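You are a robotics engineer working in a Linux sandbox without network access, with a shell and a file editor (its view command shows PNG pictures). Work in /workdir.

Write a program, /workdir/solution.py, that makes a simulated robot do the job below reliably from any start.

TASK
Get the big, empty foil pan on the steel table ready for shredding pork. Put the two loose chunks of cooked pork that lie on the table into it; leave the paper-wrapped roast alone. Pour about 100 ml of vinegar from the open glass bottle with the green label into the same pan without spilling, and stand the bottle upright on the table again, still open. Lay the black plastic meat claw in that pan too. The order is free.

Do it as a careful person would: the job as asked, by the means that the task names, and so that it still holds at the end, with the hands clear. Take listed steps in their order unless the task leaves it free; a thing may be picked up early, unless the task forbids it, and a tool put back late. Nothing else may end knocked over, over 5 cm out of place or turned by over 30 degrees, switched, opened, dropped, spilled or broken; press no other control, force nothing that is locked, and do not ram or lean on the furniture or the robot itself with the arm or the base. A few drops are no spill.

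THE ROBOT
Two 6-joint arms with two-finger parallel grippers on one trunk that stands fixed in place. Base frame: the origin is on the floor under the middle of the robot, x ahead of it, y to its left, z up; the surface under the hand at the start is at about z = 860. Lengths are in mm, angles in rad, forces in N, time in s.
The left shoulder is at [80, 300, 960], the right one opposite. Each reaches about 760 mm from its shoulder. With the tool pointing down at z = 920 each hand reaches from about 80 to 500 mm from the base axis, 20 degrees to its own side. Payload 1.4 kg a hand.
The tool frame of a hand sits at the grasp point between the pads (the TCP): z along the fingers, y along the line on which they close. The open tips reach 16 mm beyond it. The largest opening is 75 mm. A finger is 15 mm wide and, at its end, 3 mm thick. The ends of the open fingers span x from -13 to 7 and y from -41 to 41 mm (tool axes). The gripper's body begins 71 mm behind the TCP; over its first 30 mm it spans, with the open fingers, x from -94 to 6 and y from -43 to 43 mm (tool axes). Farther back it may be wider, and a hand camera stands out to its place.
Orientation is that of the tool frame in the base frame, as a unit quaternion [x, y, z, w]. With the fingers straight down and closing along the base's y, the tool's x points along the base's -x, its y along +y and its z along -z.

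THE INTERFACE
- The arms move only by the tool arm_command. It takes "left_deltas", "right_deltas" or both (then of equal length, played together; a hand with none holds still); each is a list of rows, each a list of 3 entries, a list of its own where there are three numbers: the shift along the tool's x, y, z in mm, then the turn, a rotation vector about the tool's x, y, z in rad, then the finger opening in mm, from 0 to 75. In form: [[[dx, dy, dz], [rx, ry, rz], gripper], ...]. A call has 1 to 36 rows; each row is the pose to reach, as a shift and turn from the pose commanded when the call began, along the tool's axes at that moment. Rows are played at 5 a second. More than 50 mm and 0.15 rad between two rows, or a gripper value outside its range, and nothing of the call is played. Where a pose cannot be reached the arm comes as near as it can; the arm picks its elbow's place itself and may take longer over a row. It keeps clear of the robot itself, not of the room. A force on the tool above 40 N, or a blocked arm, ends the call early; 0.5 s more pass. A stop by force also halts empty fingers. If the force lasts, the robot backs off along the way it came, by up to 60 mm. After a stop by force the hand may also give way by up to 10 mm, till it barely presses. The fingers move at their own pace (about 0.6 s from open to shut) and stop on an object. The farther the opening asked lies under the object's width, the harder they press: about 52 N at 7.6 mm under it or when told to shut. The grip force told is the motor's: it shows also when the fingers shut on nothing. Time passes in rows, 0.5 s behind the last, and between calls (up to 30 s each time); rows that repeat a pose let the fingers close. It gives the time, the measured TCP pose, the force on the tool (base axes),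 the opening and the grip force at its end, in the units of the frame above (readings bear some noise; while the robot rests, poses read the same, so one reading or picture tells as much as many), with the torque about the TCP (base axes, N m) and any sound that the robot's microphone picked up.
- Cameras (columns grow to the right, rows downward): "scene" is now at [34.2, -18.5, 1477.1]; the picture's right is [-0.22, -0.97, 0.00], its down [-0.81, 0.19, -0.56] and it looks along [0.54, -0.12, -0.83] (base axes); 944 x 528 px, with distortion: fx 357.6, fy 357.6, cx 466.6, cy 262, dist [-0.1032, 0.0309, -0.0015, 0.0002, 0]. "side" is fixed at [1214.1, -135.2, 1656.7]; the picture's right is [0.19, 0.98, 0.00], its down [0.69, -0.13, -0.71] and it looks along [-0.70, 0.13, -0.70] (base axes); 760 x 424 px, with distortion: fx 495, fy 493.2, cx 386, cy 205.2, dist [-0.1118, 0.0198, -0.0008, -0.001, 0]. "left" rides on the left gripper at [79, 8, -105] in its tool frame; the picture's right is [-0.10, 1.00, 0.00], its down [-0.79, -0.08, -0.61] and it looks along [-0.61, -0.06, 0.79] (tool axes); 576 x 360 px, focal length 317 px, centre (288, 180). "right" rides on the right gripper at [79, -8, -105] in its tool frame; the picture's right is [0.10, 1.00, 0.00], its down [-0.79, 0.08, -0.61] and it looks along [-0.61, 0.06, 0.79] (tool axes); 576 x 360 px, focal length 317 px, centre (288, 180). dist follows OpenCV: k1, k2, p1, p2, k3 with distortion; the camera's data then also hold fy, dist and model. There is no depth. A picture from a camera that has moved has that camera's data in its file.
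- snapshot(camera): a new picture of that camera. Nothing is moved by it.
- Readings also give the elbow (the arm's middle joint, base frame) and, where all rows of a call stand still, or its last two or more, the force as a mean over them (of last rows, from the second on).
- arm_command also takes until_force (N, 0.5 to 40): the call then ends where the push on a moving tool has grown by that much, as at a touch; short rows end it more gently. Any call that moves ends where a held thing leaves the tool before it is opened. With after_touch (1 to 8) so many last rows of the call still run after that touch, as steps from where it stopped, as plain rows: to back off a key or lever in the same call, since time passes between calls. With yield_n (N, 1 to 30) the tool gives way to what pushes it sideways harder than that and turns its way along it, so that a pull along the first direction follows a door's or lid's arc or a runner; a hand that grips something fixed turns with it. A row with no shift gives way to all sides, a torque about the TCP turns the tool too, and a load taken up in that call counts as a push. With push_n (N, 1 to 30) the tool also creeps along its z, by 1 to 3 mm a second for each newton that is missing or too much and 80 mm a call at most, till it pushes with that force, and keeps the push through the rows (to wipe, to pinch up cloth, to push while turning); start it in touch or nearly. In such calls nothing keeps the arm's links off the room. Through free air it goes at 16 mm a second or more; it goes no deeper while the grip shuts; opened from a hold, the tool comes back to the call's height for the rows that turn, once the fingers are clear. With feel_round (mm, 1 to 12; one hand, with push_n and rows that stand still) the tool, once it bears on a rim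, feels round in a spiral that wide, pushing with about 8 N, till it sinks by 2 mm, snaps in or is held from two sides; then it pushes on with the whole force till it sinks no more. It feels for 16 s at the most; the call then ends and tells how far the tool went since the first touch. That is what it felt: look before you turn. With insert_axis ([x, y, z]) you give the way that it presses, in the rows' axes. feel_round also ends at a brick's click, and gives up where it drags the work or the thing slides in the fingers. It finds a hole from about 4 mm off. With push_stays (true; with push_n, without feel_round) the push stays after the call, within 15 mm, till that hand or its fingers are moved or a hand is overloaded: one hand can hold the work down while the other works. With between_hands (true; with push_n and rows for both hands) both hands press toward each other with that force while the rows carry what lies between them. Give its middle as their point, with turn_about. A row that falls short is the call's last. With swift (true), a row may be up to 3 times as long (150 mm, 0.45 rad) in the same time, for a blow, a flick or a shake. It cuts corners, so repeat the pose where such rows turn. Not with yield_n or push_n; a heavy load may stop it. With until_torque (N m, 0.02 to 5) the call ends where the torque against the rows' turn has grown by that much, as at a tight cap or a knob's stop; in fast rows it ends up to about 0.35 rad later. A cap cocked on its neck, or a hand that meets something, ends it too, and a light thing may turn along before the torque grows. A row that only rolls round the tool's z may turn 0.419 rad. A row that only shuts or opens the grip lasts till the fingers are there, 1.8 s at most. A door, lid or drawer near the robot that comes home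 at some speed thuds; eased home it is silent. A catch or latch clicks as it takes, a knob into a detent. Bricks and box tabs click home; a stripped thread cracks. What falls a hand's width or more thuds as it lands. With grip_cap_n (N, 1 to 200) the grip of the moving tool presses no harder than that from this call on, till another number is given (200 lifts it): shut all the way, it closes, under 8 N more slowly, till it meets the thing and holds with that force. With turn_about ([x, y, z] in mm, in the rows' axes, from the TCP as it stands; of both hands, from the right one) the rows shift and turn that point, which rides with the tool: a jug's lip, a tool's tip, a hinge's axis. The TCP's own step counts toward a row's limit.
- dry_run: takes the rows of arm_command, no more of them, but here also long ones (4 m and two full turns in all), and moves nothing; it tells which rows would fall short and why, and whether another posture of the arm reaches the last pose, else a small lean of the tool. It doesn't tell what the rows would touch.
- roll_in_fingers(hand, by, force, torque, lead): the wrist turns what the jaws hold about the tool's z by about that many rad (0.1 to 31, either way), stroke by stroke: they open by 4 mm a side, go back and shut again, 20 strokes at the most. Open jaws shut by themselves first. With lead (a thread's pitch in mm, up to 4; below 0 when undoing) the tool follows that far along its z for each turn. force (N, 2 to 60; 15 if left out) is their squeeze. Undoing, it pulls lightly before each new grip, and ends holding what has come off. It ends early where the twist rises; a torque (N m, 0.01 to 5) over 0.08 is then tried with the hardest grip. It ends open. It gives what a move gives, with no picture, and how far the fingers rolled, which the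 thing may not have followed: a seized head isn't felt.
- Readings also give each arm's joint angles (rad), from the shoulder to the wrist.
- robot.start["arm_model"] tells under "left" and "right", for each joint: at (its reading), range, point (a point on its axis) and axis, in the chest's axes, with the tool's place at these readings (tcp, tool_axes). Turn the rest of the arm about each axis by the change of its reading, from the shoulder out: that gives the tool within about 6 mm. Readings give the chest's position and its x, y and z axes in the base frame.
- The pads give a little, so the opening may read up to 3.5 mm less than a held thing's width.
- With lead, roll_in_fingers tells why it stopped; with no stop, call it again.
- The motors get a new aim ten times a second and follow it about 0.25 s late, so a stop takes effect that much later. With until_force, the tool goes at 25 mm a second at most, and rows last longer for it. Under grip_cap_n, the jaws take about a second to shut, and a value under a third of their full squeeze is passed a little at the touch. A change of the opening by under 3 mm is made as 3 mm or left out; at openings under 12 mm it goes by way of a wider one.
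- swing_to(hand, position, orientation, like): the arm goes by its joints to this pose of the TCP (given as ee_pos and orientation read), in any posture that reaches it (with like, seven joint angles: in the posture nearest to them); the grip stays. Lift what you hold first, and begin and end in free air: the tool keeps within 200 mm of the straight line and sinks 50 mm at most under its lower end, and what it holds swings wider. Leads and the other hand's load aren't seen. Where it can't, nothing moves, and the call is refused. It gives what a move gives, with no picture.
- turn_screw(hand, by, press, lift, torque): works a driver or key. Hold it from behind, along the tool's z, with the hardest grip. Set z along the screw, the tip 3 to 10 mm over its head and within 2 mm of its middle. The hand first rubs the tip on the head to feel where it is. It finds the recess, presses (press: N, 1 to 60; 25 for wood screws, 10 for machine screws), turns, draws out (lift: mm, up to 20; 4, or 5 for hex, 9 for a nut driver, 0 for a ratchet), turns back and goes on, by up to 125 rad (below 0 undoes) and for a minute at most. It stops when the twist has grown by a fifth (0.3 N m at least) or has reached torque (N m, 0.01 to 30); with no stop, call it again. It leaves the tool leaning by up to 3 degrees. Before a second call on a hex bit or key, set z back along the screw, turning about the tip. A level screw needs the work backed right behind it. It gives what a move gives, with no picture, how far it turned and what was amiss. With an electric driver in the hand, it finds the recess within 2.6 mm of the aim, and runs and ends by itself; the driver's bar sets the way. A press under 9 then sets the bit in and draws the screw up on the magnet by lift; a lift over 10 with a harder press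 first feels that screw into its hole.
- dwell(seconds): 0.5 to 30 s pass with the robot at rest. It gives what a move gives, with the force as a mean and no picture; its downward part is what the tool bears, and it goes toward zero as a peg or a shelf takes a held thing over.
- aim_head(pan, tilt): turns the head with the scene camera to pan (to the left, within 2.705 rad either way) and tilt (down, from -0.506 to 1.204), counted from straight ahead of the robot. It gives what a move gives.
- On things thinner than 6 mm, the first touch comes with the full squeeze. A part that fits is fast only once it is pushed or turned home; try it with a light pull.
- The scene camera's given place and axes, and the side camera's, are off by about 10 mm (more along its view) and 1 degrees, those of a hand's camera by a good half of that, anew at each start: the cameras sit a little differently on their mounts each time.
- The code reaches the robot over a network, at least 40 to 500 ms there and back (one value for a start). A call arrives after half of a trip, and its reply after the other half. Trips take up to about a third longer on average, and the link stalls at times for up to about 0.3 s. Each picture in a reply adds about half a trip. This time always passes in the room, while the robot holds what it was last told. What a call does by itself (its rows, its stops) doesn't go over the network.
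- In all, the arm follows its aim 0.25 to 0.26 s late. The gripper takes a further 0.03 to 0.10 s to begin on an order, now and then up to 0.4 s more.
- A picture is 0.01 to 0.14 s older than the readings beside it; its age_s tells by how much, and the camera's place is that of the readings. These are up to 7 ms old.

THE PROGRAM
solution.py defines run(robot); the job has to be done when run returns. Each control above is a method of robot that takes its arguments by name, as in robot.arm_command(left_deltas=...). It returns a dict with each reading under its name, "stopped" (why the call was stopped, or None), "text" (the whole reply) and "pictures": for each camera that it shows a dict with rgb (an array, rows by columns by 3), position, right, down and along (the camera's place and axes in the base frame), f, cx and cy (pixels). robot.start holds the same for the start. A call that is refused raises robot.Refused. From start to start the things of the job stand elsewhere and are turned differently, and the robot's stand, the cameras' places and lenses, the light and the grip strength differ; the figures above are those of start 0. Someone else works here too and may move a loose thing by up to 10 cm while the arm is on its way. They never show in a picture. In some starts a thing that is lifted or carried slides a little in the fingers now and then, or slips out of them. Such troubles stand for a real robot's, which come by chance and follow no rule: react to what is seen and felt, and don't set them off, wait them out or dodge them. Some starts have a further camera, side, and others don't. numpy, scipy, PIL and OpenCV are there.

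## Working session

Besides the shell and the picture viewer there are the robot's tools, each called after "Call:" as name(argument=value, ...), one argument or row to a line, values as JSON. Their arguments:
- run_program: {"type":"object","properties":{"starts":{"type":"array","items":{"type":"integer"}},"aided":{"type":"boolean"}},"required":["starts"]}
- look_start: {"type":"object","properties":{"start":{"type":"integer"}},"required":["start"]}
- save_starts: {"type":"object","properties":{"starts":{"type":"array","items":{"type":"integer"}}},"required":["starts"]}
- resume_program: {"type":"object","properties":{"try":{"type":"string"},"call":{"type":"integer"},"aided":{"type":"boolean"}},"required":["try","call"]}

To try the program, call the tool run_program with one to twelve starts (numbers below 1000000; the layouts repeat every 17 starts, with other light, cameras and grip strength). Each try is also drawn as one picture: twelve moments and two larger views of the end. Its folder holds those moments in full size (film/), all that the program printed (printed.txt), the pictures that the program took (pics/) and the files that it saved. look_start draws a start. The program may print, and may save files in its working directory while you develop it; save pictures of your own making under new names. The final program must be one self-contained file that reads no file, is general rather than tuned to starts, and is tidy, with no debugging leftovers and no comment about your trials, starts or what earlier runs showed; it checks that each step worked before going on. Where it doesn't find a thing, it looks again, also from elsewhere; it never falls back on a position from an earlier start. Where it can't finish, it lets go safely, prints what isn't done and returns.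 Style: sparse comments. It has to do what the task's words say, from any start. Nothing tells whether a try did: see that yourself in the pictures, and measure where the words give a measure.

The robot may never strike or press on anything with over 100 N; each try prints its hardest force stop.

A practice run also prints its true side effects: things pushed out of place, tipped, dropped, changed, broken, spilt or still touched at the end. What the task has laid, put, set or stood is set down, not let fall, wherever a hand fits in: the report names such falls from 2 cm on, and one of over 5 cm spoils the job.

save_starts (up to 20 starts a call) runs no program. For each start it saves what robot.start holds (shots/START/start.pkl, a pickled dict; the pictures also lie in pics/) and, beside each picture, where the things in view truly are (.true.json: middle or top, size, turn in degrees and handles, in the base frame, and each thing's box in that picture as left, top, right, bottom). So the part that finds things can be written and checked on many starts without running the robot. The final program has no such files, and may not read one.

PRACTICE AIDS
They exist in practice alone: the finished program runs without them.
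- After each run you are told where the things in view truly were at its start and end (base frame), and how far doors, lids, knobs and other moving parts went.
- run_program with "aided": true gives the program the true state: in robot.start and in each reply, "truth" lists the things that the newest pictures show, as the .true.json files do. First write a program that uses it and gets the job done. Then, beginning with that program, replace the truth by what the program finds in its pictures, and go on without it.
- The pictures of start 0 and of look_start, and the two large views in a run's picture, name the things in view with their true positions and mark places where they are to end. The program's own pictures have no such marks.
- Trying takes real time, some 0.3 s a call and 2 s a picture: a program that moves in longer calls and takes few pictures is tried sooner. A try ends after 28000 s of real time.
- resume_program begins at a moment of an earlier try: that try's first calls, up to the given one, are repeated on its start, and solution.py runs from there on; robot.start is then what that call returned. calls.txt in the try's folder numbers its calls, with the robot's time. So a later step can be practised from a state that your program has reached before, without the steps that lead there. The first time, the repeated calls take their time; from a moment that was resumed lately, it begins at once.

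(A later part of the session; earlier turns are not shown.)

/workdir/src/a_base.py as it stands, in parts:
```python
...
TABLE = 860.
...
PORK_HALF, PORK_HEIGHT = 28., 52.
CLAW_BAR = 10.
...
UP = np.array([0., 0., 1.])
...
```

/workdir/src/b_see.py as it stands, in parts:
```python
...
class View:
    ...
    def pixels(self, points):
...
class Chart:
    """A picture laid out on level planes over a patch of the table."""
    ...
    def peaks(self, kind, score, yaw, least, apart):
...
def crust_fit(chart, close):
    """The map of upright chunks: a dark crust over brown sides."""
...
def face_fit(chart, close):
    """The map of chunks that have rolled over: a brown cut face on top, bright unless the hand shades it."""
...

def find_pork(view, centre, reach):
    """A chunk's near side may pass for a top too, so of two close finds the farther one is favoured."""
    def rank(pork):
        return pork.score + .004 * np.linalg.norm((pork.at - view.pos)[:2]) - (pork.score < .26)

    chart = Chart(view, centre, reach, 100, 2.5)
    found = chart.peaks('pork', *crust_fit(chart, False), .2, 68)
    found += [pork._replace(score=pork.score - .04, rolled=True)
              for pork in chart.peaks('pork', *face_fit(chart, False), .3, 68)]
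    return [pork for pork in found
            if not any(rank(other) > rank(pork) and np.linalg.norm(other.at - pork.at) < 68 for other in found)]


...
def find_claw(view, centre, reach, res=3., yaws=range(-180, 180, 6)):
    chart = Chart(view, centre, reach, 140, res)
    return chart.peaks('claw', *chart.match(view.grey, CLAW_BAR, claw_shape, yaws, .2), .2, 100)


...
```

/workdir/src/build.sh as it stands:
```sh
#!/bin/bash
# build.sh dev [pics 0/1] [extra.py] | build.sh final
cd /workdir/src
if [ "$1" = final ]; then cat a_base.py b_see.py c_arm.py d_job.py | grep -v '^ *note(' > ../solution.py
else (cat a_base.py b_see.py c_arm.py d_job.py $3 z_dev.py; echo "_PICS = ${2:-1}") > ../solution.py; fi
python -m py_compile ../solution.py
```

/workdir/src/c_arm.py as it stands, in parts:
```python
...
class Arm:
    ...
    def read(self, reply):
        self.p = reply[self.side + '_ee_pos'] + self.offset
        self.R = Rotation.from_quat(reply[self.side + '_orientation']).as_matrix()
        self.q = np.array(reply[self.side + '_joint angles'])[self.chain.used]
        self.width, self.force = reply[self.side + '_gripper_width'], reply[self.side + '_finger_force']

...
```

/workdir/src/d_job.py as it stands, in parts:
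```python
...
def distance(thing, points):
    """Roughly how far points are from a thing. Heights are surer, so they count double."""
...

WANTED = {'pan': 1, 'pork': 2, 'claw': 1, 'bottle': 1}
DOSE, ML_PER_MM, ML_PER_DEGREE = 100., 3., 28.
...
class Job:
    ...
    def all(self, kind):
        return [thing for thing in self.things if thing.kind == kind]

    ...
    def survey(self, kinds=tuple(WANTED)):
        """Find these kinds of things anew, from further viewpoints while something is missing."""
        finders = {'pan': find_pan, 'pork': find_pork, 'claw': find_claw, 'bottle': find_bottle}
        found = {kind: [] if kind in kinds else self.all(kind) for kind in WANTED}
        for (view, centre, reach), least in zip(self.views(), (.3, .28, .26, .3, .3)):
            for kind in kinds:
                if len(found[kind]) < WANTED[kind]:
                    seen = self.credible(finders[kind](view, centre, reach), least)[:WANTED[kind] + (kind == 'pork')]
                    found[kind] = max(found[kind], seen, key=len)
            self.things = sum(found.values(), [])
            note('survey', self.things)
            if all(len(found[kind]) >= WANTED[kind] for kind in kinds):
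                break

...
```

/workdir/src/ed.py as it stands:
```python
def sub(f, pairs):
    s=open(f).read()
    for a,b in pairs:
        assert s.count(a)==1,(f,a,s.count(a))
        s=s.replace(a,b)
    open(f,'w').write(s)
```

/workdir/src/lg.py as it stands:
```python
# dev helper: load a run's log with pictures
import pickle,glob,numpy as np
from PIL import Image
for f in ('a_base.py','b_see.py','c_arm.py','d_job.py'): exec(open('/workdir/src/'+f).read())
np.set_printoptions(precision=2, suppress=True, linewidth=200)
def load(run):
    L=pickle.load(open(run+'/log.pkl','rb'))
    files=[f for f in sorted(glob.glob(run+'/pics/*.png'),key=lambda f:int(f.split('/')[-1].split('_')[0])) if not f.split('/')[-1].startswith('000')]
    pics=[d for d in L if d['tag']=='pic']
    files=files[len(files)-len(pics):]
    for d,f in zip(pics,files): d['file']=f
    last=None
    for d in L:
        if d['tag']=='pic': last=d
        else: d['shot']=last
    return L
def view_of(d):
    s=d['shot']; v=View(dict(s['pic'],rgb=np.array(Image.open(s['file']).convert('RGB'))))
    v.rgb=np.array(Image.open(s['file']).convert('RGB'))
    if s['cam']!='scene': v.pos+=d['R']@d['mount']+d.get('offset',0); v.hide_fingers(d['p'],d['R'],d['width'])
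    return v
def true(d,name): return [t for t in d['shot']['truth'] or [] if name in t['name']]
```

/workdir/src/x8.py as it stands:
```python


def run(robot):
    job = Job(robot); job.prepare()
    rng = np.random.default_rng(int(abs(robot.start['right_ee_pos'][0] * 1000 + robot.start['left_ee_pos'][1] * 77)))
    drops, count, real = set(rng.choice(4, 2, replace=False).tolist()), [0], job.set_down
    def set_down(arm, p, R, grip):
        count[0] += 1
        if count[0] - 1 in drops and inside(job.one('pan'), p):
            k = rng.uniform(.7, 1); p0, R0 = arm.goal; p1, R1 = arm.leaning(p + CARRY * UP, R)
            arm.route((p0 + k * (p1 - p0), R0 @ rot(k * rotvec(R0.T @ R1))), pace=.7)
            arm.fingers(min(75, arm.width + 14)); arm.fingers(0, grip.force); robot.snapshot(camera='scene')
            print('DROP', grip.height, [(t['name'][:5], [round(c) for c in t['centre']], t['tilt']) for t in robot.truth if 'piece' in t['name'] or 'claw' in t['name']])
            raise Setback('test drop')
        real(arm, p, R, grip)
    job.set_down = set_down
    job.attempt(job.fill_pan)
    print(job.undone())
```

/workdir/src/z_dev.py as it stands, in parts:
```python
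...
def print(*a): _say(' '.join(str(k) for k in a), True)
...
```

Call:
run_program(
  starts=[430,431,432,434,437,438,439,440],
  aided=true,
)

```text
start 430: the program ran to its end; ended at 258 s after 155 calls; force stops 0; side effects: meat claw was dropped, not set down; meat claw was let fall 14 cm into its place; picture: runs/030_start430/film.png
truly, at the start (base frame, mm): piece of pork middle [436.0, -160.0, 885.0], turned 0.0 degrees; big foil pan middle [630.0, 90.0, 900.0], turned 0.0 degrees; piece of pork middle [432.0, -280.0, 887.0], turned 0.0 degrees; condiment bottle middle [550.0, 380.0, 976.0], turned 0.0 degrees; carving table top [800.0, 350.0, 860.0], turned 0.0 degrees; meat claw middle [632.0, -166.0, 871.0], turned 8.0 degrees; lid middle [420.0, 350.0, 869.0], turned 0.0 degrees; middle table drawer middle [511.0, 350.0, 719.0], slid to 0.0 (shut 0.0, open 380.0); right table drawer middle [511.0, -340.0, 719.0], slid to 0.0 (shut 0.0, open 380.0); kitchen scale middle [700.0, -370.0, 869.0], turned -90.0 degrees
truly, at the end (base frame, mm): piece of pork middle [531.0, 161.0, 889.0], turned 52.0 degrees; big foil pan middle [635.0, 94.0, 900.0], turned 0.0 degrees; piece of pork middle [471.0, 75.0, 891.0], turned 131.0 degrees; condiment bottle middle [550.0, 380.0, 976.0], turned 0.0 degrees; carving table top [800.0, 350.0, 860.0], turned 0.0 degrees; meat claw middle [629.0, 68.0, 875.0], turned 74.0 degrees; lid middle [420.0, 350.0, 869.0], turned 0.0 degrees; kitchen scale tare button middle [614.0, -425.0, 879.0], slid to -0.0 (shut 0.0, open 2.0)
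truly, parts that move: middle table drawer slides from 0 (shut) to 380 (open) mm: 0 at the start, 0 to 0 on the way, 0 at the end; right table drawer slides from 0 (shut) to 380 (open) mm: 0 at the start, 0 to 0 on the way, 0 at the end; kitchen scale tare button slides from 0 (shut) to 2 (open) mm: -0 at the start, -0 to -0 on the way, -0 at the end
DROP 19.0 [('piece', [436, -160, 885], 0), ('piece', [432, -280, 887], 0), ('meat ', [625, 36, 875], 0)]
Setback: test drop
DROP 19.0 [('piece', [436, -160, 885], 0), ('piece', [432, -280, 887], 0), ('meat ', [629, 68, 875], 0)]
Setback: test drop
Setback: stopped in row 9 (right hand): the held thing left the tool; the commanded pose is now the measured one
Setback: stopped in row 9 (right hand): the held thing left the tool; the commanded pose is now the measured one
['the claw laid in the pan', '100 ml of vinegar in the pan (0 ml poured)']

start 431: the program ran to its end; ended at 585 s after 264 calls; force stops 0; side effects: pork right piece8 tipped; meat claw was dropped, not set down; meat claw was let fall 13 cm into its place; picture: runs/030_start431/film.png
truly, at the start (base frame, mm): piece of pork middle [436.0, -260.0, 885.0], turned 0.0 degrees; big foil pan middle [630.0, -10.0, 900.0], turned 0.0 degrees; piece of pork middle [432.0, -380.0, 887.0], turned 0.0 degrees; condiment bottle middle [550.0, 280.0, 976.0], turned 0.0 degrees; carving table top [800.0, 250.0, 860.0], turned 0.0 degrees; meat claw middle [632.0, -266.0, 871.0], turned 8.0 degrees; lid middle [420.0, 250.0, 869.0], turned 0.0 degrees; middle table drawer middle [511.0, 250.0, 719.0], slid to 0.0 (shut 0.0, open 380.0); right table drawer middle [511.0, -440.0, 719.0], slid to 0.0 (shut 0.0, open 380.0); kitchen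 scale middle [700.0, -470.0, 869.0], turned -90.0 degrees
truly, at the end (base frame, mm): piece of pork middle [495.0, -68.0, 889.0], turned 8.0 degrees; big foil pan middle [631.0, -10.0, 900.0], turned 0.0 degrees; piece of pork middle [477.0, 24.0, 892.0], turned 11.0 degrees; condiment bottle middle [550.0, 280.0, 976.0], turned 0.0 degrees; carving table top [800.0, 250.0, 860.0], turned 0.0 degrees; meat claw middle [636.0, -11.0, 875.0], turned 20.0 degrees; lid middle [420.0, 250.0, 869.0], turned 0.0 degrees; right table drawer middle [511.0, -440.0, 719.0], slid to 0.0 (shut 0.0, open 380.0); kitchen scale tare button middle [614.0, -525.0, 879.0], slid to -0.0 (shut 0.0, open 2.0)
truly, parts that move: middle table drawer slides from 0 (shut) to 380 (open) mm: 0 at the start, 0 to 0 on the way, 0 at the end; right table drawer slides from 0 (shut) to 380 (open) mm: 0 at the start, 0 to 0 on the way, 0 at the end; kitchen scale tare button slides from 0 (shut) to 2 (open) mm: -0 at the start, -0 to -0 on the way, -0 at the end
DROP 19.0 [('piece', [436, -260, 885], 0), ('piece', [432, -380, 887], 0), ('meat ', [617, -50, 875], 0)]
Setback: test drop
DROP 33.0 [('piece', [495, -68, 889], 0), ('piece', [487, 23, 892], 90), ('meat ', [636, -11, 875], 0)]
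Setback: test drop
Setback: the pork is not where it was
Setback: the pork is not where it was
Setback: the pork is not where it was
Setback: the pork is not where it was
Setback: the pork is not where it was
Setback: the pork is not where it was
Setback: the pork is not where it was
Setback: the pork is not where it was
Setback: the pork is not where it was
Setback: the pork is not where it was
['both chunks of pork set down in the pan', '100 ml of vinegar in the pan (0 ml poured)']

start 432: the program ran to its end; ended at 704 s after 407 calls; force stops 0; side effects: meat claw was dropped, not set down; meat claw was let fall 13 cm into its place; picture: runs/030_start432/film.png
truly, at the start (base frame, mm): piece of pork middle [436.0, -260.0, 885.0], turned 0.0 degrees; big foil pan middle [630.0, -10.0, 900.0], turned 0.0 degrees; piece of pork middle [432.0, -380.0, 887.0], turned 0.0 degrees; condiment bottle middle [550.0, 280.0, 976.0], turned 0.0 degrees; carving table top [800.0, 250.0, 860.0], turned 0.0 degrees; meat claw middle [632.0, -266.0, 871.0], turned 8.0 degrees; lid middle [420.0, 250.0, 869.0], turned 0.0 degrees; middle table drawer middle [511.0, 250.0, 719.0], slid to 0.0 (shut 0.0, open 380.0); right table drawer middle [511.0, -440.0, 719.0], slid to 0.0 (shut 0.0, open 380.0); kitchen scale middle [700.0, -470.0, 869.0], turned -90.0 degrees
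truly, at the end (base frame, mm): piece of pork middle [482.0, 3.0, 889.0], turned 109.0 degrees; big foil pan middle [626.0, -17.0, 900.0], turned 1.0 degrees; piece of pork middle [519.0, -78.0, 891.0], turned 16.0 degrees; condiment bottle middle [550.0, 280.0, 976.0], turned 0.0 degrees; carving table top [800.0, 250.0, 860.0], turned 0.0 degrees; meat claw middle [642.0, -33.0, 875.0], turned 23.0 degrees; lid middle [420.0, 250.0, 869.0], turned 0.0 degrees; right table drawer middle [511.0, -440.0, 719.0], slid to 0.0 (shut 0.0, open 380.0); kitchen scale tare button middle [614.0, -525.0, 879.0], slid to -0.0 (shut 0.0, open 2.0)
truly, parts that move: middle table drawer slides from 0 (shut) to 380 (open) mm: 0 at the start, 0 to 0 on the way, 0 at the end; right table drawer slides from 0 (shut) to 380 (open) mm: 0 at the start, 0 to 0 on the way, 0 at the end; kitchen scale tare button slides from 0 (shut) to 2 (open) mm: -0 at the start, -0 to -0 on the way, -0 at the end
DROP 19.0 [('piece', [436, -260, 885], 0), ('piece', [432, -380, 887], 0), ('meat ', [628, -61, 875], 0)]
Setback: test drop
#94 TEXT None ['heard: thud']
DROP 33.0 [('piece', [476, -119, 889], 0), ('piece', [432, -380, 887], 0), ('meat ', [642, -33, 875], 0)]
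Setback: test drop
Setback: the fingers hold nothing
#190 TEXT None ['heard: thud']
Setback: stopped in row 5 (right hand): the held thing left the tool; the commanded pose is now the measured one
Setback: stopped in row 5 (right hand): the held thing left the tool; the commanded pose is now the measured one
Setback: stopped in row 6 (right hand): the held thing left the tool; the commanded pose is now the measured one
Setback: stopped in row 5 (right hand): the held thing left the tool; the commanded pose is now the measured one
Setback: stopped in row 5 (right hand): the held thing left the tool; the commanded pose is now the measured one
Setback: stopped in row 6 (right hand): the held thing left the tool; the commanded pose is now the measured one
Setback: stopped in row 5 (right hand): the held thing left the tool; the commanded pose is now the measured one
['100 ml of vinegar in the pan (0 ml poured)']

start 434: the program ran to its end; ended at 255 s after 137 calls; force stops 0; side effects: meat claw was dropped, not set down; meat claw was let fall 15 cm into its place; picture: runs/030_start434/film.png
truly, at the start (base frame, mm): piece of pork middle [436.0, -160.0, 885.0], turned 0.0 degrees; big foil pan middle [630.0, 90.0, 900.0], turned 0.0 degrees; piece of pork middle [432.0, -280.0, 887.0], turned 0.0 degrees; condiment bottle middle [550.0, 380.0, 976.0], turned 0.0 degrees; carving table top [800.0, 350.0, 860.0], turned 0.0 degrees; meat claw middle [632.0, -166.0, 871.0], turned 8.0 degrees; lid middle [420.0, 350.0, 869.0], turned 0.0 degrees; middle table drawer middle [511.0, 350.0, 719.0], slid to 0.0 (shut 0.0, open 380.0); right table drawer middle [511.0, -340.0, 719.0], slid to 0.0 (shut 0.0, open 380.0); kitchen scale middle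 [700.0, -370.0, 869.0], turned -90.0 degrees
truly, at the end (base frame, mm): piece of pork middle [518.0, 4.0, 889.0], turned 2.0 degrees; big foil pan middle [630.0, 88.0, 900.0], turned 0.0 degrees; piece of pork middle [489.0, 110.0, 891.0], turned 81.0 degrees; condiment bottle middle [550.0, 380.0, 976.0], turned 0.0 degrees; carving table top [800.0, 350.0, 860.0], turned 0.0 degrees; meat claw middle [661.0, 74.0, 875.0], turned 26.0 degrees; lid middle [420.0, 350.0, 869.0], turned 0.0 degrees; kitchen scale tare button middle [614.0, -425.0, 879.0], slid to -0.0 (shut 0.0, open 2.0)
truly, parts that move: middle table drawer slides from 0 (shut) to 380 (open) mm: 0 at the start, 0 to 0 on the way, 0 at the end; right table drawer slides from 0 (shut) to 380 (open) mm: 0 at the start, 0 to 0 on the way, 0 at the end; kitchen scale tare button slides from 0 (shut) to 2 (open) mm: -0 at the start, -0 to -0 on the way, -0 at the end
#31 TEXT None ['heard: thud']
DROP 19.0 [('piece', [436, -160, 885], 0), ('piece', [432, -280, 887], 0), ('meat ', [662, 76, 875], 0)]
Setback: test drop
#93 TEXT None ['heard: thud']
DROP 33.0 [('piece', [549, -14, 889], 0), ('piece', [489, 111, 891], 0), ('meat ', [662, 75, 875], 0)]
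Setback: test drop
['the claw laid in the pan', '100 ml of vinegar in the pan (0 ml poured)']

start 437: the program ran to its end; ended at 238 s after 141 calls; force stops 0; side effects: meat claw was dropped, not set down; meat claw was let fall 14 cm into its place; picture: runs/030_start437/film.png
truly, at the start (base frame, mm): piece of pork middle [436.0, -360.0, 885.0], turned 0.0 degrees; big foil pan middle [630.0, -110.0, 900.0], turned 0.0 degrees; piece of pork middle [432.0, -480.0, 887.0], turned 0.0 degrees; condiment bottle middle [550.0, 180.0, 976.0], turned 0.0 degrees; carving table top [800.0, 150.0, 860.0], turned 0.0 degrees; meat claw middle [632.0, -366.0, 871.0], turned 8.0 degrees; lid middle [420.0, 150.0, 869.0], turned 0.0 degrees; middle table drawer middle [511.0, 150.0, 719.0], slid to 0.0 (shut 0.0, open 380.0); right table drawer middle [511.0, -540.0, 719.0], slid to 0.0 (shut 0.0, open 380.0); kitchen scale tare button middle [614.0, -625.0, 879.0], slid to -0.0 (shut 0.0, open 2.0)
truly, at the end (base frame, mm): piece of pork middle [515.0, -152.0, 889.0], turned 8.0 degrees; big foil pan middle [629.0, -108.0, 900.0], turned 0.0 degrees; piece of pork middle [488.0, -56.0, 891.0], turned 79.0 degrees; condiment bottle middle [550.0, 180.0, 976.0], turned 0.0 degrees; carving table top [800.0, 150.0, 860.0], turned 0.0 degrees; meat claw middle [640.0, -112.0, 875.0], turned -15.0 degrees; lid middle [420.0, 150.0, 869.0], turned 0.0 degrees; right table drawer middle [511.0, -540.0, 719.0], slid to 0.0 (shut 0.0, open 380.0)
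truly, parts that move: middle table drawer slides from 0 (shut) to 380 (open) mm: 0 at the start, 0 to 0 on the way, 0 at the end; right table drawer slides from 0 (shut) to 380 (open) mm: 0 at the start, 0 to 0 on the way, 0 at the end; kitchen scale tare button slides from 0 (shut) to 2 (open) mm: -0 at the start, -0 to -0 on the way, -0 at the end
DROP 19.0 [('piece', [436, -360, 885], 0), ('piece', [432, -480, 887], 0), ('meat ', [657, -141, 875], 0)]
Setback: test drop
DROP 19.0 [('piece', [436, -360, 885], 0), ('piece', [432, -480, 887], 0), ('meat ', [661, -126, 875], 0)]
Setback: test drop
['100 ml of vinegar in the pan (0 ml poured)']

start 438: the program ran to its end; ended at 243 s after 145 calls; force stops 0; side effects: pork right piece11 tipped; pork right piece11 was dropped, not set down; picture: runs/030_start438/film.png
truly, at the start (base frame, mm): piece of pork middle [436.0, -160.0, 885.0], turned 0.0 degrees; big foil pan middle [630.0, 90.0, 900.0], turned 0.0 degrees; piece of pork middle [432.0, -280.0, 887.0], turned 0.0 degrees; condiment bottle middle [550.0, 380.0, 976.0], turned 0.0 degrees; carving table top [800.0, 350.0, 860.0], turned 0.0 degrees; meat claw middle [632.0, -166.0, 871.0], turned 8.0 degrees; lid middle [420.0, 350.0, 869.0], turned 0.0 degrees; middle table drawer middle [511.0, 350.0, 719.0], slid to 0.0 (shut 0.0, open 380.0); right table drawer middle [511.0, -340.0, 719.0], slid to 0.0 (shut 0.0, open 380.0); kitchen scale middle [700.0, -370.0, 869.0], turned -90.0 degrees
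truly, at the end (base frame, mm): piece of pork middle [563.0, 38.0, 892.0], turned 83.0 degrees; big foil pan middle [631.0, 90.0, 900.0], turned 0.0 degrees; piece of pork middle [456.0, 47.0, 891.0], turned 78.0 degrees; condiment bottle middle [550.0, 380.0, 976.0], turned 0.0 degrees; carving table top [800.0, 350.0, 860.0], turned 0.0 degrees; meat claw middle [626.0, 84.0, 875.0], turned 20.0 degrees; lid middle [420.0, 350.0, 869.0], turned 0.0 degrees; kitchen scale tare button middle [614.0, -425.0, 879.0], slid to -0.0 (shut 0.0, open 2.0)
truly, parts that move: middle table drawer slides from 0 (shut) to 380 (open) mm: 0 at the start, 0 to 0 on the way, 0 at the end; right table drawer slides from 0 (shut) to 380 (open) mm: 0 at the start, 0 to 0 on the way, 0 at the end; kitchen scale tare button slides from 0 (shut) to 2 (open) mm: -0 at the start, -0 to -0 on the way, -0 at the end
#59 TEXT None ['heard: thud']
DROP 33.0 [('piece', [436, -160, 885], 0), ('piece', [457, 39, 891], 0), ('meat ', [622, 83, 875], 0)]
Setback: test drop
DROP 33.0 [('piece', [560, 51, 892], 90), ('piece', [455, 47, 891], 0), ('meat ', [625, 84, 875], 0)]
Setback: test drop
Setback: the hand does not get where it should
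Setback: the hand does not get where it should
['both chunks of pork set down in the pan', '100 ml of vinegar in the pan (0 ml poured)']

start 439: the program ran to its end; ended at 248 s after 149 calls; force stops 0; side effects: meat claw was dropped, not set down; meat claw was let fall 13 cm into its place; picture: runs/030_start439/film.png
truly, at the start (base frame, mm): piece of pork middle [436.0, -260.0, 885.0], turned 0.0 degrees; big foil pan middle [630.0, -10.0, 900.0], turned 0.0 degrees; piece of pork middle [432.0, -380.0, 887.0], turned 0.0 degrees; condiment bottle middle [550.0, 280.0, 976.0], turned 0.0 degrees; carving table top [800.0, 250.0, 860.0], turned 0.0 degrees; meat claw middle [632.0, -266.0, 871.0], turned 8.0 degrees; lid middle [420.0, 250.0, 869.0], turned 0.0 degrees; middle table drawer middle [511.0, 250.0, 719.0], slid to 0.0 (shut 0.0, open 380.0); right table drawer middle [511.0, -440.0, 719.0], slid to 0.0 (shut 0.0, open 380.0); kitchen scale tare button middle [614.0, -525.0, 879.0], slid to -0.0 (shut 0.0, open 2.0); kitchen scale middle [700.0, -470.0, 869.0], turned -90.0 degrees
truly, at the end (base frame, mm): piece of pork middle [505.0, 28.0, 889.0], turned 66.0 degrees; big foil pan middle [634.0, -9.0, 900.0], turned 0.0 degrees; piece of pork middle [474.0, -73.0, 891.0], turned 82.0 degrees; condiment bottle middle [550.0, 280.0, 976.0], turned 0.0 degrees; carving table top [800.0, 250.0, 860.0], turned 0.0 degrees; meat claw middle [639.0, -36.0, 875.0], turned -3.0 degrees; lid middle [420.0, 250.0, 869.0], turned 0.0 degrees; right table drawer middle [511.0, -440.0, 719.0], slid to 0.0 (shut 0.0, open 380.0); kitchen scale tare button middle [614.0, -525.0, 879.0], slid to -0.0 (shut 0.0, open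 2.0)
truly, parts that move: middle table drawer slides from 0 (shut) to 380 (open) mm: 0 at the start, 0 to 0 on the way, 0 at the end; right table drawer slides from 0 (shut) to 380 (open) mm: 0 at the start, 0 to 0 on the way, 0 at the end; kitchen scale tare button slides from 0 (shut) to 2 (open) mm: -0 at the start, -0 to -0 on the way, -0 at the end
#32 TEXT None ['heard: thud']
DROP 19.0 [('piece', [436, -260, 885], 0), ('piece', [432, -380, 887], 0), ('meat ', [631, -48, 875], 0)]
Setback: test drop
DROP 33.0 [('piece', [495, 9, 889], 0), ('piece', [432, -380, 887], 0), ('meat ', [639, -36, 875], 0)]
Setback: test drop
['100 ml of vinegar in the pan (0 ml poured)']

start 440: the program ran to its end; ended at 261 s after 154 calls; force stops 0; side effects: meat claw was dropped, not set down; meat claw was let fall 14 cm into its place; picture: runs/030_start440/film.png
truly, at the start (base frame, mm): piece of pork middle [436.0, -260.0, 885.0], turned 0.0 degrees; big foil pan middle [630.0, -10.0, 900.0], turned 0.0 degrees; piece of pork middle [432.0, -380.0, 887.0], turned 0.0 degrees; condiment bottle middle [550.0, 280.0, 976.0], turned 0.0 degrees; carving table top [800.0, 250.0, 860.0], turned 0.0 degrees; meat claw middle [632.0, -266.0, 871.0], turned 8.0 degrees; lid middle [420.0, 250.0, 869.0], turned 0.0 degrees; middle table drawer middle [511.0, 250.0, 719.0], slid to 0.0 (shut 0.0, open 380.0); right table drawer middle [511.0, -440.0, 719.0], slid to 0.0 (shut 0.0, open 380.0); kitchen scale tare button middle [614.0, -525.0, 879.0], slid to -0.0 (shut 0.0, open 2.0); kitchen scale middle [700.0, -470.0, 869.0], turned -90.0 degrees
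truly, at the end (base frame, mm): piece of pork middle [563.0, -64.0, 889.0], turned -2.0 degrees; big foil pan middle [633.0, -11.0, 900.0], turned 0.0 degrees; piece of pork middle [485.0, 20.0, 891.0], turned 88.0 degrees; condiment bottle middle [550.0, 280.0, 976.0], turned 0.0 degrees; carving table top [800.0, 250.0, 860.0], turned 0.0 degrees; meat claw middle [671.0, -10.0, 875.0], turned 23.0 degrees; lid middle [420.0, 250.0, 869.0], turned 0.0 degrees; right table drawer middle [511.0, -440.0, 719.0], slid to 0.0 (shut 0.0, open 380.0); kitchen scale tare button middle [614.0, -525.0, 879.0], slid to -0.0 (shut 0.0, open 2.0)
truly, parts that move: middle table drawer slides from 0 (shut) to 380 (open) mm: 0 at the start, 0 to 0 on the way, 0 at the end; right table drawer slides from 0 (shut) to 380 (open) mm: 0 at the start, 0 to 0 on the way, 0 at the end; kitchen scale tare button slides from 0 (shut) to 2 (open) mm: -0 at the start, -0 to -0 on the way, -0 at the end
DROP 19.0 [('piece', [436, -260, 885], 0), ('piece', [432, -380, 887], 0), ('meat ', [618, -71, 875], 0)]
Setback: test drop
DROP 19.0 [('piece', [436, -260, 885], 0), ('piece', [432, -380, 887], 0), ('meat ', [639, -39, 875], 0)]
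Setback: test drop
['100 ml of vinegar in the pan (0 ml poured)']
```

```bash
cd /workdir/runs; f(){ awk -v a=$2 '/^DROP/{n++} n>=a' 030_start$1/notes.txt | grep -v "parked\|TEXT\|height\| pan \|align\|release" | sed 's/ bottle([^)]*)//; s/ r\[[^]]*\]//; s/ load.*//' | cut -c1-170 | head -$3; echo; }; f 431 2 32; f 432 2 42; f 438 2 16
```

```text
DROP 33.0 [('piece', [495, -68, 889], 0), ('piece', [487, 23, 892], 90), ('meat ', [636, -11, 875], 0)]
Setback: test drop
#135 t281 survey [pan(623,-8 y1 s0.75) pork(480,-72 y6 s0.37) claw(579,-24 y18 s0.36)]
#137 t285 survey [pan(623,-8 y1 s0.75) pork(482,-60 y6 s0.34) pork(550,22 y-54 s0.29) claw(579,-24 y18 s0.36)]
#137 t285 plans [[-18.700 pork]]
#137 t285 place 24.289 [pork(479,38 y-72 s0.29)]
#137 t285 pick pork(550,22 y-54 s0.29)
#140 t293 spot pork(550,22 y-54 s0.29) [] | p[ 523.    25.3 1005. ] e[ 0.3 -1.   2. ] w75.1 f0
Setback: the pork is not where it was
#144 t302 survey [pan(624,-8 y1 s0.75) pork(480,-70 y12 s0.38) claw(579,-24 y18 s0.35)]
#146 t306 survey [pan(624,-8 y1 s0.75) pork(482,-60 y6 s0.35) pork(550,22 y-54 s0.29) claw(579,-24 y18 s0.35)]
#146 t306 plans [[-18.700 pork]]
#146 t306 place 24.311 [pork(479,38 y-72 s0.29)]
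#146 t306 pick pork(550,22 y-54 s0.29)
#149 t314 spot pork(550,22 y-54 s0.29) [] | p[ 522.7   27.4 1003.7] e[0.  1.1 0.7] w75.1 f0
Setback: the pork is not where it was
#153 t322 survey [pan(624,-8 y1 s0.76) pork(480,-70 y12 s0.37) claw(579,-24 y18 s0.36)]
#155 t326 survey [pan(624,-8 y1 s0.76) pork(482,-60 y6 s0.34) pork(550,22 y-54 s0.29) claw(579,-24 y18 s0.36)]
#155 t326 plans [[-30.600 pork]]
#155 t326 place 20.845 [pork(491,26 y-74 s0.29)]
#155 t326 pick pork(550,22 y-54 s0.29)
#159 t338 spot pork(550,22 y-54 s0.29) [pork(508,-62 y-60 s0.20)] | p[ 541.     0.7 1004.7] e[-0.2 -0.1  1.7] w75.1 f0
Setback: the pork is not where it was
#164 t352 survey [pan(624,-8 y1 s0.75) pork(480,-70 y12 s0.39) claw(579,-24 y18 s0.35)]
#166 t356 survey [pan(624,-8 y1 s0.75) pork(482,-60 y6 s0.34) pork(550,22 y-54 s0.28) claw(579,-24 y18 s0.35)]
#166 t356 plans [[-30.600 pork]]
#166 t356 place 21.304 [pork(491,25 y-74 s0.28)]
#166 t356 pick pork(550,22 y-54 s0.28)
#170 t368 spot pork(550,22 y-54 s0.28) [pork(509,-64 y18 s0.20)] | p[ 541.4    1.1 1003. ] e[ 0.2  0.3 -0. ] w75.1 f0
Setback: the pork is not where it was
#175 t381 survey [pan(624,-8 y1 s0.75) pork(480,-70 y12 s0.38) claw(579,-24 y18 s0.36)]
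#177 t385 survey [pan(624,-8 y1 s0.75) pork(482,-60 y6 s0.34) pork(550,22 y-54 s0.29) claw(579,-24 y18 s0.36)]

DROP 33.0 [('piece', [476, -119, 889], 0), ('piece', [432, -380, 887], 0), ('meat ', [642, -33, 875], 0)]
Setback: test drop
#101 t186 survey [pan(631,-16 y1 s0.51) pork(440,-378 y6 s0.42) pork(468,-115 y6 s0.25) claw(597,-45 y18 s0.35)]
#101 t186 plans [[13.100 pork] [-1.000 pork]]
#101 t186 place 10.850 [pork(499,-18 y-10 s0.25)]
#101 t186 pick pork(468,-115 y6 s0.25)
#103 t195 spot pork(468,-115 y6 s0.25) [pork(475,-128 y-6 s0.39)] | p[ 465.3 -151.6 1004.3] e[-0.4 -2.8  1.3] w74.9 f0
#107 t199 spot pork(475,-128 y-6 s0.25) [pork(466,-129 y0 s0.29)] | p[ 467.3 -139.6  941.7] e[ 0.2 -0.3 -1.3] w74.9 f0
#110 t202 spot pork(466,-129 y0 s0.25) [pork(466,-129 y0 s0.22)] | p[ 459.2 -140.6  943.1] e[-0.4 -0.2  0.1] w74.9 f0
#113 t206 down  | p[ 466.5 -129.3  895. ] e[ 0.2 -0.5  2. ] w74.9 f0
#114 t209 shut  | p[ 467.3 -128.5  892.2] e[ 1.   0.3 -0.8] w55.1 f11
#115 t213 lifted  | p[ 466.4 -129.1 1025. ] e[-0.9 -0.6 -2.2] w53.1 f10
#117 t214 place 29.312 [pork(488,-70 y3 s0.25) pork(486,14 y96 s0.42)]
#118 t218 over pan(631,-19 y1 s0.51) | p[ 488.8  -79.1 1026.8] e[ 0.1 -1.3 -0.4] w53.1 f10
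#122 t223 placed  | p[494.2 -69.6 919.5] e[ 5.5  8.2 26.3] w53.5 f11
#123 t225 open  | p[488.8 -74.7 886.5] e[ 0.1  3.1 -6.7] w71.3 f0
#128 t237 survey [pan(631,-20 y1 s0.55) pork(465,-75 y-18 s0.34) pork(440,-380 y6 s0.42) claw(594,-51 y18 s0.36)]
#128 t237 pick pork(465,-75 y-18 s0.34)
#131 t246 spot pork(465,-75 y-18 s0.34) [pork(482,-89 y-18 s0.37)] | p[ 456.2 -101.6 1003.5] e[0.1 0.8 0.5] w74.9 f0
#131 t246 righting 11.379 342.000 12 0.000 -80 [ 441.63 -272.06  893.  ]
#135 t254 spot pork(482,-89 y-18 s0.34) [pork(468,-66 y-42 s0.31)] | p[455.7 -80.5 999.6] e[ 0.6 -0.7 -3.4] w74.9 f0
#140 t259 spot pork(468,-66 y-42 s0.34) [pork(460,-65 y0 s0.24)] | p[460.9 -63.4 941.6] e[-0.5 -0.7 -1.4] w74.9 f0
#145 t264 spot pork(460,-65 y0 s0.34) [pork(461,-68 y0 s0.26)] | p[455.7 -60.4 944.8] e[2.4 2.4 1.8] w74.9 f0
#149 t268 down  | p[461.3 -66.9 895.9] e[0.1 0.6 2.9] w74.9 f0
#150 t272 shut  | p[461.  -68.5 896.3] e[-0.2 -1.   3.3] w46.9 f7
#151 t276 lifted  | p[ 461.1  -69.7 1031.8] e[ 0.1 -1.2  0.5] w46.9 f8
#152 t280 over pan(631,-20 y1 s0.55) | p[ 442.1 -272.6 1027. ] e[ 0.5 -0.5 -1. ] w46.9 f8
#156 t286 placed  | p[ 443.5 -272.1  894.5] e[ 1.9 -0.   0.5] w46.9 f7
#157 t288 open  | p[ 444.3 -272.3  894.7] e[ 2.7 -0.2  0.7] w65.0 f0
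#162 t295 survey [pan(631,-20 y1 s0.55) pork(440,-380 y6 s0.42) claw(594,-51 y18 s0.36)]
#164 t298 survey [pan(631,-20 y1 s0.55) pork(440,-380 y6 s0.42) claw(594,-51 y18 s0.36)]
#166 t301 survey [pan(631,-20 y1 s0.55) pork(438,-378 y6 s0.44) pork(435,-300 y-48 s0.27) claw(594,-51 y18 s0.36)]
#166 t301 pick pork(435,-300 y-48 s0.27)
#168 t307 spot pork(435,-300 y-48 s0.27) [pork(440,-304 y36 s0.37)] | p[ 412.4 -321.9 1003.7] e[-1.2 -2.6  0.7] w74.9 f0
#170 t312 spot pork(440,-304 y-54 s0.27) [pork(439,-282 y0 s0.43)] | p[ 422.6 -281.9 1002.7] e[-0.5 -1.5 -0.3] w74.9 f0
#170 t312 righting 117.534 270.000 12 60.000 100 [ 438.75 -282.5   898.  ]
#173 t317 spot pork(439,-282 y-90 s0.27) [pork(439,-312 y0 s0.32)] | p[ 438.6 -253.8 1001.1] e[-0.1 -0.1 -1.9] w74.9 f0
#178 t322 spot pork(439,-312 y-90 s0.27) [pork(439,-319 y12 s0.27)] | p[ 437.9 -305.6  939.7] e[-0.9 -0.1 -3.3] w74.9 f0
#181 t325 spot pork(439,-319 y-78 s0.27) [pork(438,-315 y-24 s0.30)] | p[ 436.9 -312.2  941.2] e[-0.4 -0.3 -1.8] w74.9 f0
#185 t330 down  | p[ 437.1 -314.7  894.9] e[-0.4  0.3  1.9] w74.9 f0
#186 t335 shut  | p[ 438.4 -315.4  892.6] e[ 0.9 -0.4 -0.4] w36.0 f9
#187 t338 lifted  | p[ 437.8 -316.6 1021.3] e[-0.6 -1.2 -6.3] w36.0 f8

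DROP 33.0 [('piece', [560, 51, 892], 90), ('piece', [455, 47, 891], 0), ('meat ', [625, 84, 875], 0)]
Setback: test drop
#122 t203 survey [pan(617,81 y-1 s0.75) pork(462,48 y78 s0.35) pork(595,48 y18 s0.33) claw(567,60 y18 s0.29)]
#122 t203 plans [[-46.900 pork]]
#122 t203 place 62.664 [pork(498,131 y50 s0.33)]
#122 t203 pick pork(595,48 y18 s0.33)
#126 t212 spot pork(595,48 y18 s0.33) [pork(594,55 y23 s0.25)] | p[ 567.6   52.8 1001.6] e[-0.5  1.5 -1.4] w75.0 f0
Setback: the hand does not get where it should
#134 t223 survey [pan(618,81 y-1 s0.75) pork(462,45 y78 s0.36) pork(595,48 y24 s0.33) claw(567,60 y18 s0.27)]
#134 t223 plans [[-47.200 pork]]
#134 t223 place 59.489 [pork(511,142 y55 s0.33)]
#134 t223 pick pork(595,48 y24 s0.33)
#137 t231 spot pork(595,48 y24 s0.33) [pork(594,56 y26 s0.30)] | p[ 564.3   55.5 1003.8] e[0.1 0.7 0.8] w75.0 f0
Setback: the hand does not get where it should
#145 t242 survey [pan(619,81 y-1 s0.74) pork(462,45 y78 s0.35) pork(600,45 y-60 s0.33) claw(567,60 y18 s0.27)]
#145 t242 plans [[-inf pork]]
```

```bash
cd /workdir/src; cat t37.py; python t37.py 029 | cut -c1-200
```

```text
exec(open('lg.py').read())
import sys,os
for r in sorted(sum([glob.glob('../runs/%s_*'%a) for a in sys.argv[1:]],[])):
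    try: L=load(r)
    except Exception as e: continue
    for d in L:
        if d['tag']=='pick': s='%-14s %s'%(r[8:],d['a'][0][0]); kind=d['a'][0][0]
        if d['tag'] in('shut','lifted','over','placed','open') and 'R' in d and d['side']=='right' and d['shot']['truth']:
            T=[t for t in d['shot']['truth'] if kind in t['name']]
            if not T: continue
            t=min(T,key=lambda t:np.linalg.norm(np.array((t.get('handles') or [t['centre']])[0])-d['p']))
            c=np.array((t.get('handles') or [t['centre']])[0])
            if d['tag']=='shut': R0=d['R']; s+=' lean%2.0f c%s'%(np.degrees(np.arccos(-R0[2,2])),((c-d['p'])@d['R']).round().astype(int)); continue
            plan=np.degrees(np.arccos((d['R']@R0.T)[2,2]))
            if d['tag']=='open': s+=' open t%d'%t['tilt']; print(s); continue
            if d['tag']=='over': continue
            s+=' | %s plan%2.0f t%2d c%s w%.0f'%(d['tag'][0],plan,t['tilt'],((c-d['p'])@d['R']).round().astype(int),d['width'])
            if d['tag']=='placed':
                pan=true(d,'pan')[0]; P=Thing('pan',np.r_[pan['centre'][:2],860.],pan['yaw'],1)
                cam=d['p']+path([[6,0,-71],[70,0,-85],[98,0,-92]],12)@d['R'].T
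                s+=' ez%3.0f cam h%.0f room%.0f dist%.0f'%((d['p']-d['goal'][0])[2],cam[-1,2]-860,distance(P,cam).min(),np.linalg.norm(d['p'][:2]-[80,-300]))
029_start400   pork lean25 c[ 0 -1  4] | l plan 1 t 0 c[ 0 -1  4] w54 | p plan21 t16 c[8 0 3] w53 ez -0 cam h58 room-45 dist586 open t0
029_start400   pork lean26 c[-12  -6  15] | l plan 1 t 0 c[-12  -5  15] w56 | p plan22 t17 c[-20  -4  21] w53 ez  3 cam h98 room35 dist539 open t0
029_start400   claw lean28 c[-5 -2 12] | l plan 7 t 7 c[-4 -4 14] w21 | p plan19 t16 c[-10  -5  14] w21 ez  0 cam h126 room8 dist658 open t0
029_start401   claw lean18 c[-4 -3 12] | l plan 3 t 3 c[-4 -5 11] w22 | p plan 1 t 2 c[ 1 -2 12] w21 ez  5 cam h116 room32 dist565 open t0
029_start401   pork lean19 c[-1 -4  6] | l plan 1 t 0 c[ 0 -4  6] w54 | p plan 7 t 8 c[-8  3  8] w53 ez  3 cam h82 room3 dist502 open t0
029_start403   claw lean12 c[-1 -2  9] | l plan11 t11 c[ 0 -1  9] w21 | p plan 1 t 1 c[-1 -1 10] w21 ez  3 cam h110 room27 dist519 open t0
029_start403   pork lean12 c[-16   1  11] | l plan 1 t 2 c[-16   0  11] w54 | p plan 0 t 1 c[-14   1  12] w54 ez  5 cam h108 room53 dist456 open t0
029_start403   pork lean13 c[-1 -2  3] | l plan 1 t 0 c[-2 -2  3] w54 | p plan 1 t 1 c[-3  0  3] w54 ez  3 cam h100 room40 dist421 open t0
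029_start404   claw lean26 c[-6 -1 12] | l plan 0 t 0 c[-6 -1 13] w21 | p plan14 t13 c[-8 -5 14] w21 ez  3 cam h111 room13 dist644 open t0
029_start404   pork lean25 c[-14  -3  12] | l plan 0 t 0 c[-13  -2  12] w55 | p plan21 t13 c[-6  2 14] w53 ez -1 cam h52 room-53 dist595 open t0
029_start404   pork lean25 c[ 1 -1  3] | l plan 1 t 0 c[ 0 -1  4] w54 | p plan21 t18 c[-4 -4  7] w54 ez  3 cam h86 room11 dist540 open t0
029_start407   claw lean18 c[-11  -2   8] | l plan 8 t 8 c[-9 -3 10] w21 | p plan 0 t 1 c[-17  -1  10] w21 ez  5 cam h111 room24 dist560 open t0
029_start407   pork lean19 c[-5  4  7] | l plan 1 t 1 c[-4  3  7] w54 | p plan 0 t 1 c[-5 -6  9] w53 ez  6 cam h94 room28 dist445 open t0
029_start408   claw lean18 c[-7 -2  7] | l plan 4 t 4 c[-7 -3  8] w21 | p plan 1 t 1 c[-17  -3  10] w21 ez  7 cam h113 room26 dist562 open t0
029_start408   pork lean18 c[-14  -2  11] | l plan 0 t 5 c[-13   1  14] w53 | p plan 0 t 0 c[-16 -10  14] w53 ez  5 cam h95 room31 dist454 open t0
029_start408   pork lean19 c[-4  3  3] | l plan 0 t 2 c[-3  3  3] w54 | p plan 7 t 1 c[ 8 -2  3] w53 ez  2 cam h80 room-0 dist511 open t0
029_start411   claw lean20 c[-4 -3 12] | l plan 3 t 3 c[-2 -5 12] w21 | p plan 1 t 0 c[ 4 -5 12] w21 ez  4 cam h113 room30 dist564 open t0
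029_start411   pork lean19 c[ 0 -4  4] | l plan 1 t 1 c[ 0 -3  5] w54 | p plan 7 t 9 c[-9  3  9] w54 ez  4 cam h87 room14 dist506 open t0
029_start411   pork lean12 c[-13   2   9] | l plan 2 t 3 c[-11   2  11] w55 | p plan 0 t 5 c[-18   4  13] w55 ez  7 cam h109 room56 dist467 open t0
029_start413   claw lean26 c[-1 -4 14] | l plan 1 t 0 c[ 0 -4 15] w21 | p plan12 t12 c[ 1 -7 15] w21 ez  2 cam h118 room19 dist651 open t0
029_start413   pork lean25 c[4 1 5] | l plan 1 t 0 c[4 1 6] w55 | p plan15 t14 c[5 3 5] w54 ez  2 cam h66 room-28 dist574 open t0
029_start413   pork lean18 c[-11   2   7] | l plan 0 t 3 c[-11   1   7] w55 | p plan14 t 4 c[-8  0 10] w54 ez -1 cam h63 room-35 dist556 open t0
029_start417   claw lean26 c[-9 -2 11] | l plan 0 t 0 c[-10  -3  12] w21 | p plan14 t12 c[-16  -5  14] w21 ez  2 cam h113 room12 dist653 open t0
029_start417   pork lean25 c[ 1 -1  5] | l plan 1 t 0 c[2 0 6] w54 | p plan13 t 7 c[10 -4  3] w53 ez  0 cam h58 room-43 dist579 open t0
029_start417   pork lean26 c[-10  -5  12] | l plan 1 t 1 c[-10  -5  12] w54 | p plan21 t17 c[-15  -7  18] w54 ez  3 cam h75 room-10 dist557 open t0
029_start420   claw lean12 c[-6 -2  9] | l plan11 t11 c[-3 -2  8] w21 | p plan 1 t 0 c[-4  0  9] w21 ez  3 cam h109 room26 dist528 open t0
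029_start420   pork lean14 c[-1 -2  4] | l plan 0 t 0 c[-1 -4  4] w54 | p plan 0 t 0 c[-2  0  3] w54 ez  2 cam h101 room41 dist431 open t0
029_start420   pork lean12 c[-15  -2  13] | l plan 0 t 2 c[-13  -2  14] w55 | p plan 0 t 2 c[-17   1  15] w55 ez  6 cam h110 room58 dist463 open t0
029_start421   claw lean26 c[-9 -1 11] | l plan 0 t 0 c[-8 -1 13] w21 | p plan13 t13 c[-11  -5  14] w21 ez  3 cam h111 room13 dist644 open t0
029_start421   pork lean25 c[4 0 4] | l plan 1 t 0 c[4 1 5] w53 | p plan21 t17 c[11  3  2] w53 ez  2 cam h63 room-34 dist592 open t0
029_start421   pork lean25 c[-12  -3  12] | l plan 0 t 0 c[-12  -2  14] w55 | p plan 7 t 0 c[-11  -5  17] w54 ez  2 cam h65 room-27 dist559 open t0
029_start422   claw lean18 c[-7 -2  9] | l plan 4 t 4 c[-6 -2  9] w21 | p plan 7 t 6 c[-7 -3 11] w21 ez  3 cam h116 room25 dist587 open t0
029_start422   pork lean18 c[-15  -2  11] | l plan 1 t 0 c[-15  -1  11] w56 | p plan 0 t 0 c[-14   0  12] w55 ez  4 cam h94 room28 dist476 open t0
029_start422   pork lean19 c[-2 -2  3] | l plan 1 t 1 c[-2 -1  4] w55 | p plan 8 t 4 c[-2  2  5] w53 ez  2 cam h78 room-5 dist531 open t0
```

```bash
cd /workdir/src && python - <<'EOF'
from ed import sub
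sub('b_see.py',[
('''def find_pork(view, centre, reach):
    """A chunk's near side may pass for a top too, so of two close finds the farther one is favoured."""
    def rank(pork):
        return pork.score + .004 * np.linalg.norm((pork.at - view.pos)[:2]) - (pork.score < .26)

    chart = Chart(view, centre, reach, 100, 2.5)
    found = chart.peaks('pork', *crust_fit(chart, False), .2, 68)
''','''def find_pork(view, centre, reach, claws):
    """A claw behind a chunk may pass for its crust. Its near side may too, so of two close finds the farther wins."""
    def rank(pork):
        return pork.score + .004 * np.linalg.norm((pork.at - view.pos)[:2]) - (pork.score < .26)

    def on_claw(pork):
        sight = pork.at + PORK_HEIGHT * UP - view.pos
        behind = view.pos + sight * (TABLE + 2 * CLAW_BAR - view.pos[2]) / sight[2]
        return any(distance(claw, behind) < 0 for claw in claws)

    chart = Chart(view, centre, reach, 100, 2.5)
    found = [pork for pork in chart.peaks('pork', *crust_fit(chart, False), .2, 68) if not on_claw(pork)]
'''),
])
sub('d_job.py',[
("WANTED = {'pan': 1, 'pork': 2, 'claw': 1, 'bottle': 1}","WANTED = {'pan': 1, 'claw': 1, 'pork': 2, 'bottle': 1}"),
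("""        finders = {'pan': find_pan, 'pork': find_pork, 'claw': find_claw, 'bottle': find_bottle}
        found = {kind: [] if kind in kinds else self.all(kind) for kind in WANTED}
""","""        found = {kind: [] if kind in kinds else self.all(kind) for kind in WANTED}
        finders = {'pan': find_pan, 'claw': find_claw, 'bottle': find_bottle,
                   'pork': lambda *where: find_pork(*where, found['claw'])}
"""),
])
EOF
cat > t61.py <<'EOF'
exec(open('lg.py').read())
import sys
from multiprocessing import Pool
def note(*a,**k): pass
def job(r):
    out=[];n=0;seen=set()
    L=load(r)
    for d in L:
        if d['tag']=='survey' and d['shot']['cam']=='scene' and d['shot']['truth']:
            T=[t for t in d['shot']['truth'] if 'piece' in t['name']]
            key=str([np.round(t['centre'],-1) for t in d['shot']['truth'] if 'piece' in t['name'] or 'claw' in t['name']])+str(np.round(d['shot']['pic']['along'],1))
            if key in seen: continue
            seen.add(key)
            v=view_of(d); claws=[c for c in find_claw(v,(570,0),(250,600))[:1]]
            a,b=[[p for p in find_pork(v,(570,0),(250,600),c) if p.score>.2] for c in ([],claws)]
            n+=1
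            f=lambda P:[(int(p.at[0]),int(p.at[1]),round(p.score,2),'R'*p.rolled) for p in P]
            if f(a)!=f(b): out.append('%s #%d true %s\n   old %s\n   new %s'%(r[8:],d['n'],[(int(t['centre'][0]),int(t['centre'][1]),t['tilt']) for t in T],f(a),f(b)))
    return n,out
R=sum([sorted(glob.glob('../runs/%s_*'%a)) for a in sys.argv[1:]],[])
res=Pool(4).map(job,R)
print(sum(n for n,_ in res),'views')
for _,o in res:
    for l in o[:3]: print(l)
EOF
nproc; OMP_NUM_THREADS=1 timeout 570 python t61.py 026 027 029 030
```

```text
2
216 views
030_start438 #122 true [(560, 51, 90), (455, 47, 0)]
   old [(445, 32, 0.36, ''), (575, 35, 0.33, '')]
   new [(445, 32, 0.36, ''), (527, 22, 0.31, 'R')]
030_start438 #134 true [(563, 44, 90), (456, 47, 0)]
   old [(445, 32, 0.37, ''), (575, 35, 0.32, '')]
   new [(445, 32, 0.37, ''), (530, 17, 0.32, 'R')]
```

```bash
cd /workdir/src && cat > t62.py <<'EOF'
exec(open('lg.py').read())
def note(*a,**k): pass
L=load('../runs/030_start431')
ims=[]
for d in L:
    if d['tag']=='survey' and d['n'] in (135,137):
        v=view_of(d); claws=find_claw(v,(570,0),(250,600))[:1]
        ch=Chart(v,(570,0),(250,600),100,2.5)
        print(d['n'],[(c.at[:2],c.yaw) for c in claws],'\n crust',[(p.at[:2].tolist(),round(p.score,2)) for p in ch.peaks('pork',*crust_fit(ch,False),.15,68)],'\n face',[(p.at[:2].tolist(),round(p.score,2)) for p in ch.peaks('pork',*face_fit(ch,False),.1,68)])
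        u,w=v.pixels([520,0,890]).astype(int)
        ims.append(cv2.resize(v.rgb[w-50:w+50,u-60:u+60],None,fx=4,fy=4,interpolation=cv2.INTER_CUBIC))
Image.fromarray(np.hstack(ims)).save('/tmp/m2.png')
EOF
python t62.py
```

```text
135 [(array([552., -24.]), np.float64(18.0))] 
 crust [([455.0, -72.5], 0.38), ([522.5, 12.5], 0.29), ([412.5, 22.5], 0.19)] 
 face [([462.5, 20.0], 0.57)]
137 [(array([558., -12.]), np.float64(18.0))] 
 crust [([457.5, -62.5], 0.34), ([525.0, 20.0], 0.29), ([415.0, 30.0], 0.18)] 
 face [([465.0, 30.0], 0.56), ([427.5, -60.0], 0.17)]
```

View /tmp/m2.png

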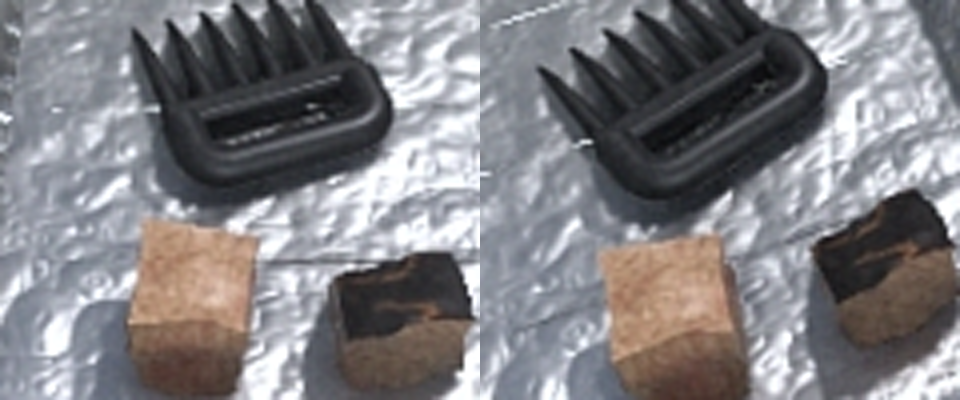

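```bash
cd /workdir/src && sed -i 's/drops, count, real = set(rng.choice(4, 2, replace=False).tolist()), \[0\], job.set_down/drops, count, real = {int(rng.choice([1, 2, 2]))}, [0], job.set_down/; s/arm.fingers(min(75, arm.width + 14)); arm.fingers(0, grip.force)/arm.route((arm.goal[0], arm.goal[1] @ rot([0, rng.choice([-.5, .5]), 0]))); arm.fingers(min(75, arm.width + 14)); arm.fingers(0, grip.force)/; s/k = rng.uniform(.7, 1)/k = rng.uniform(.85, 1)/' x8.py && ./build.sh dev 0 x8.py
```

```text
(no output)
```

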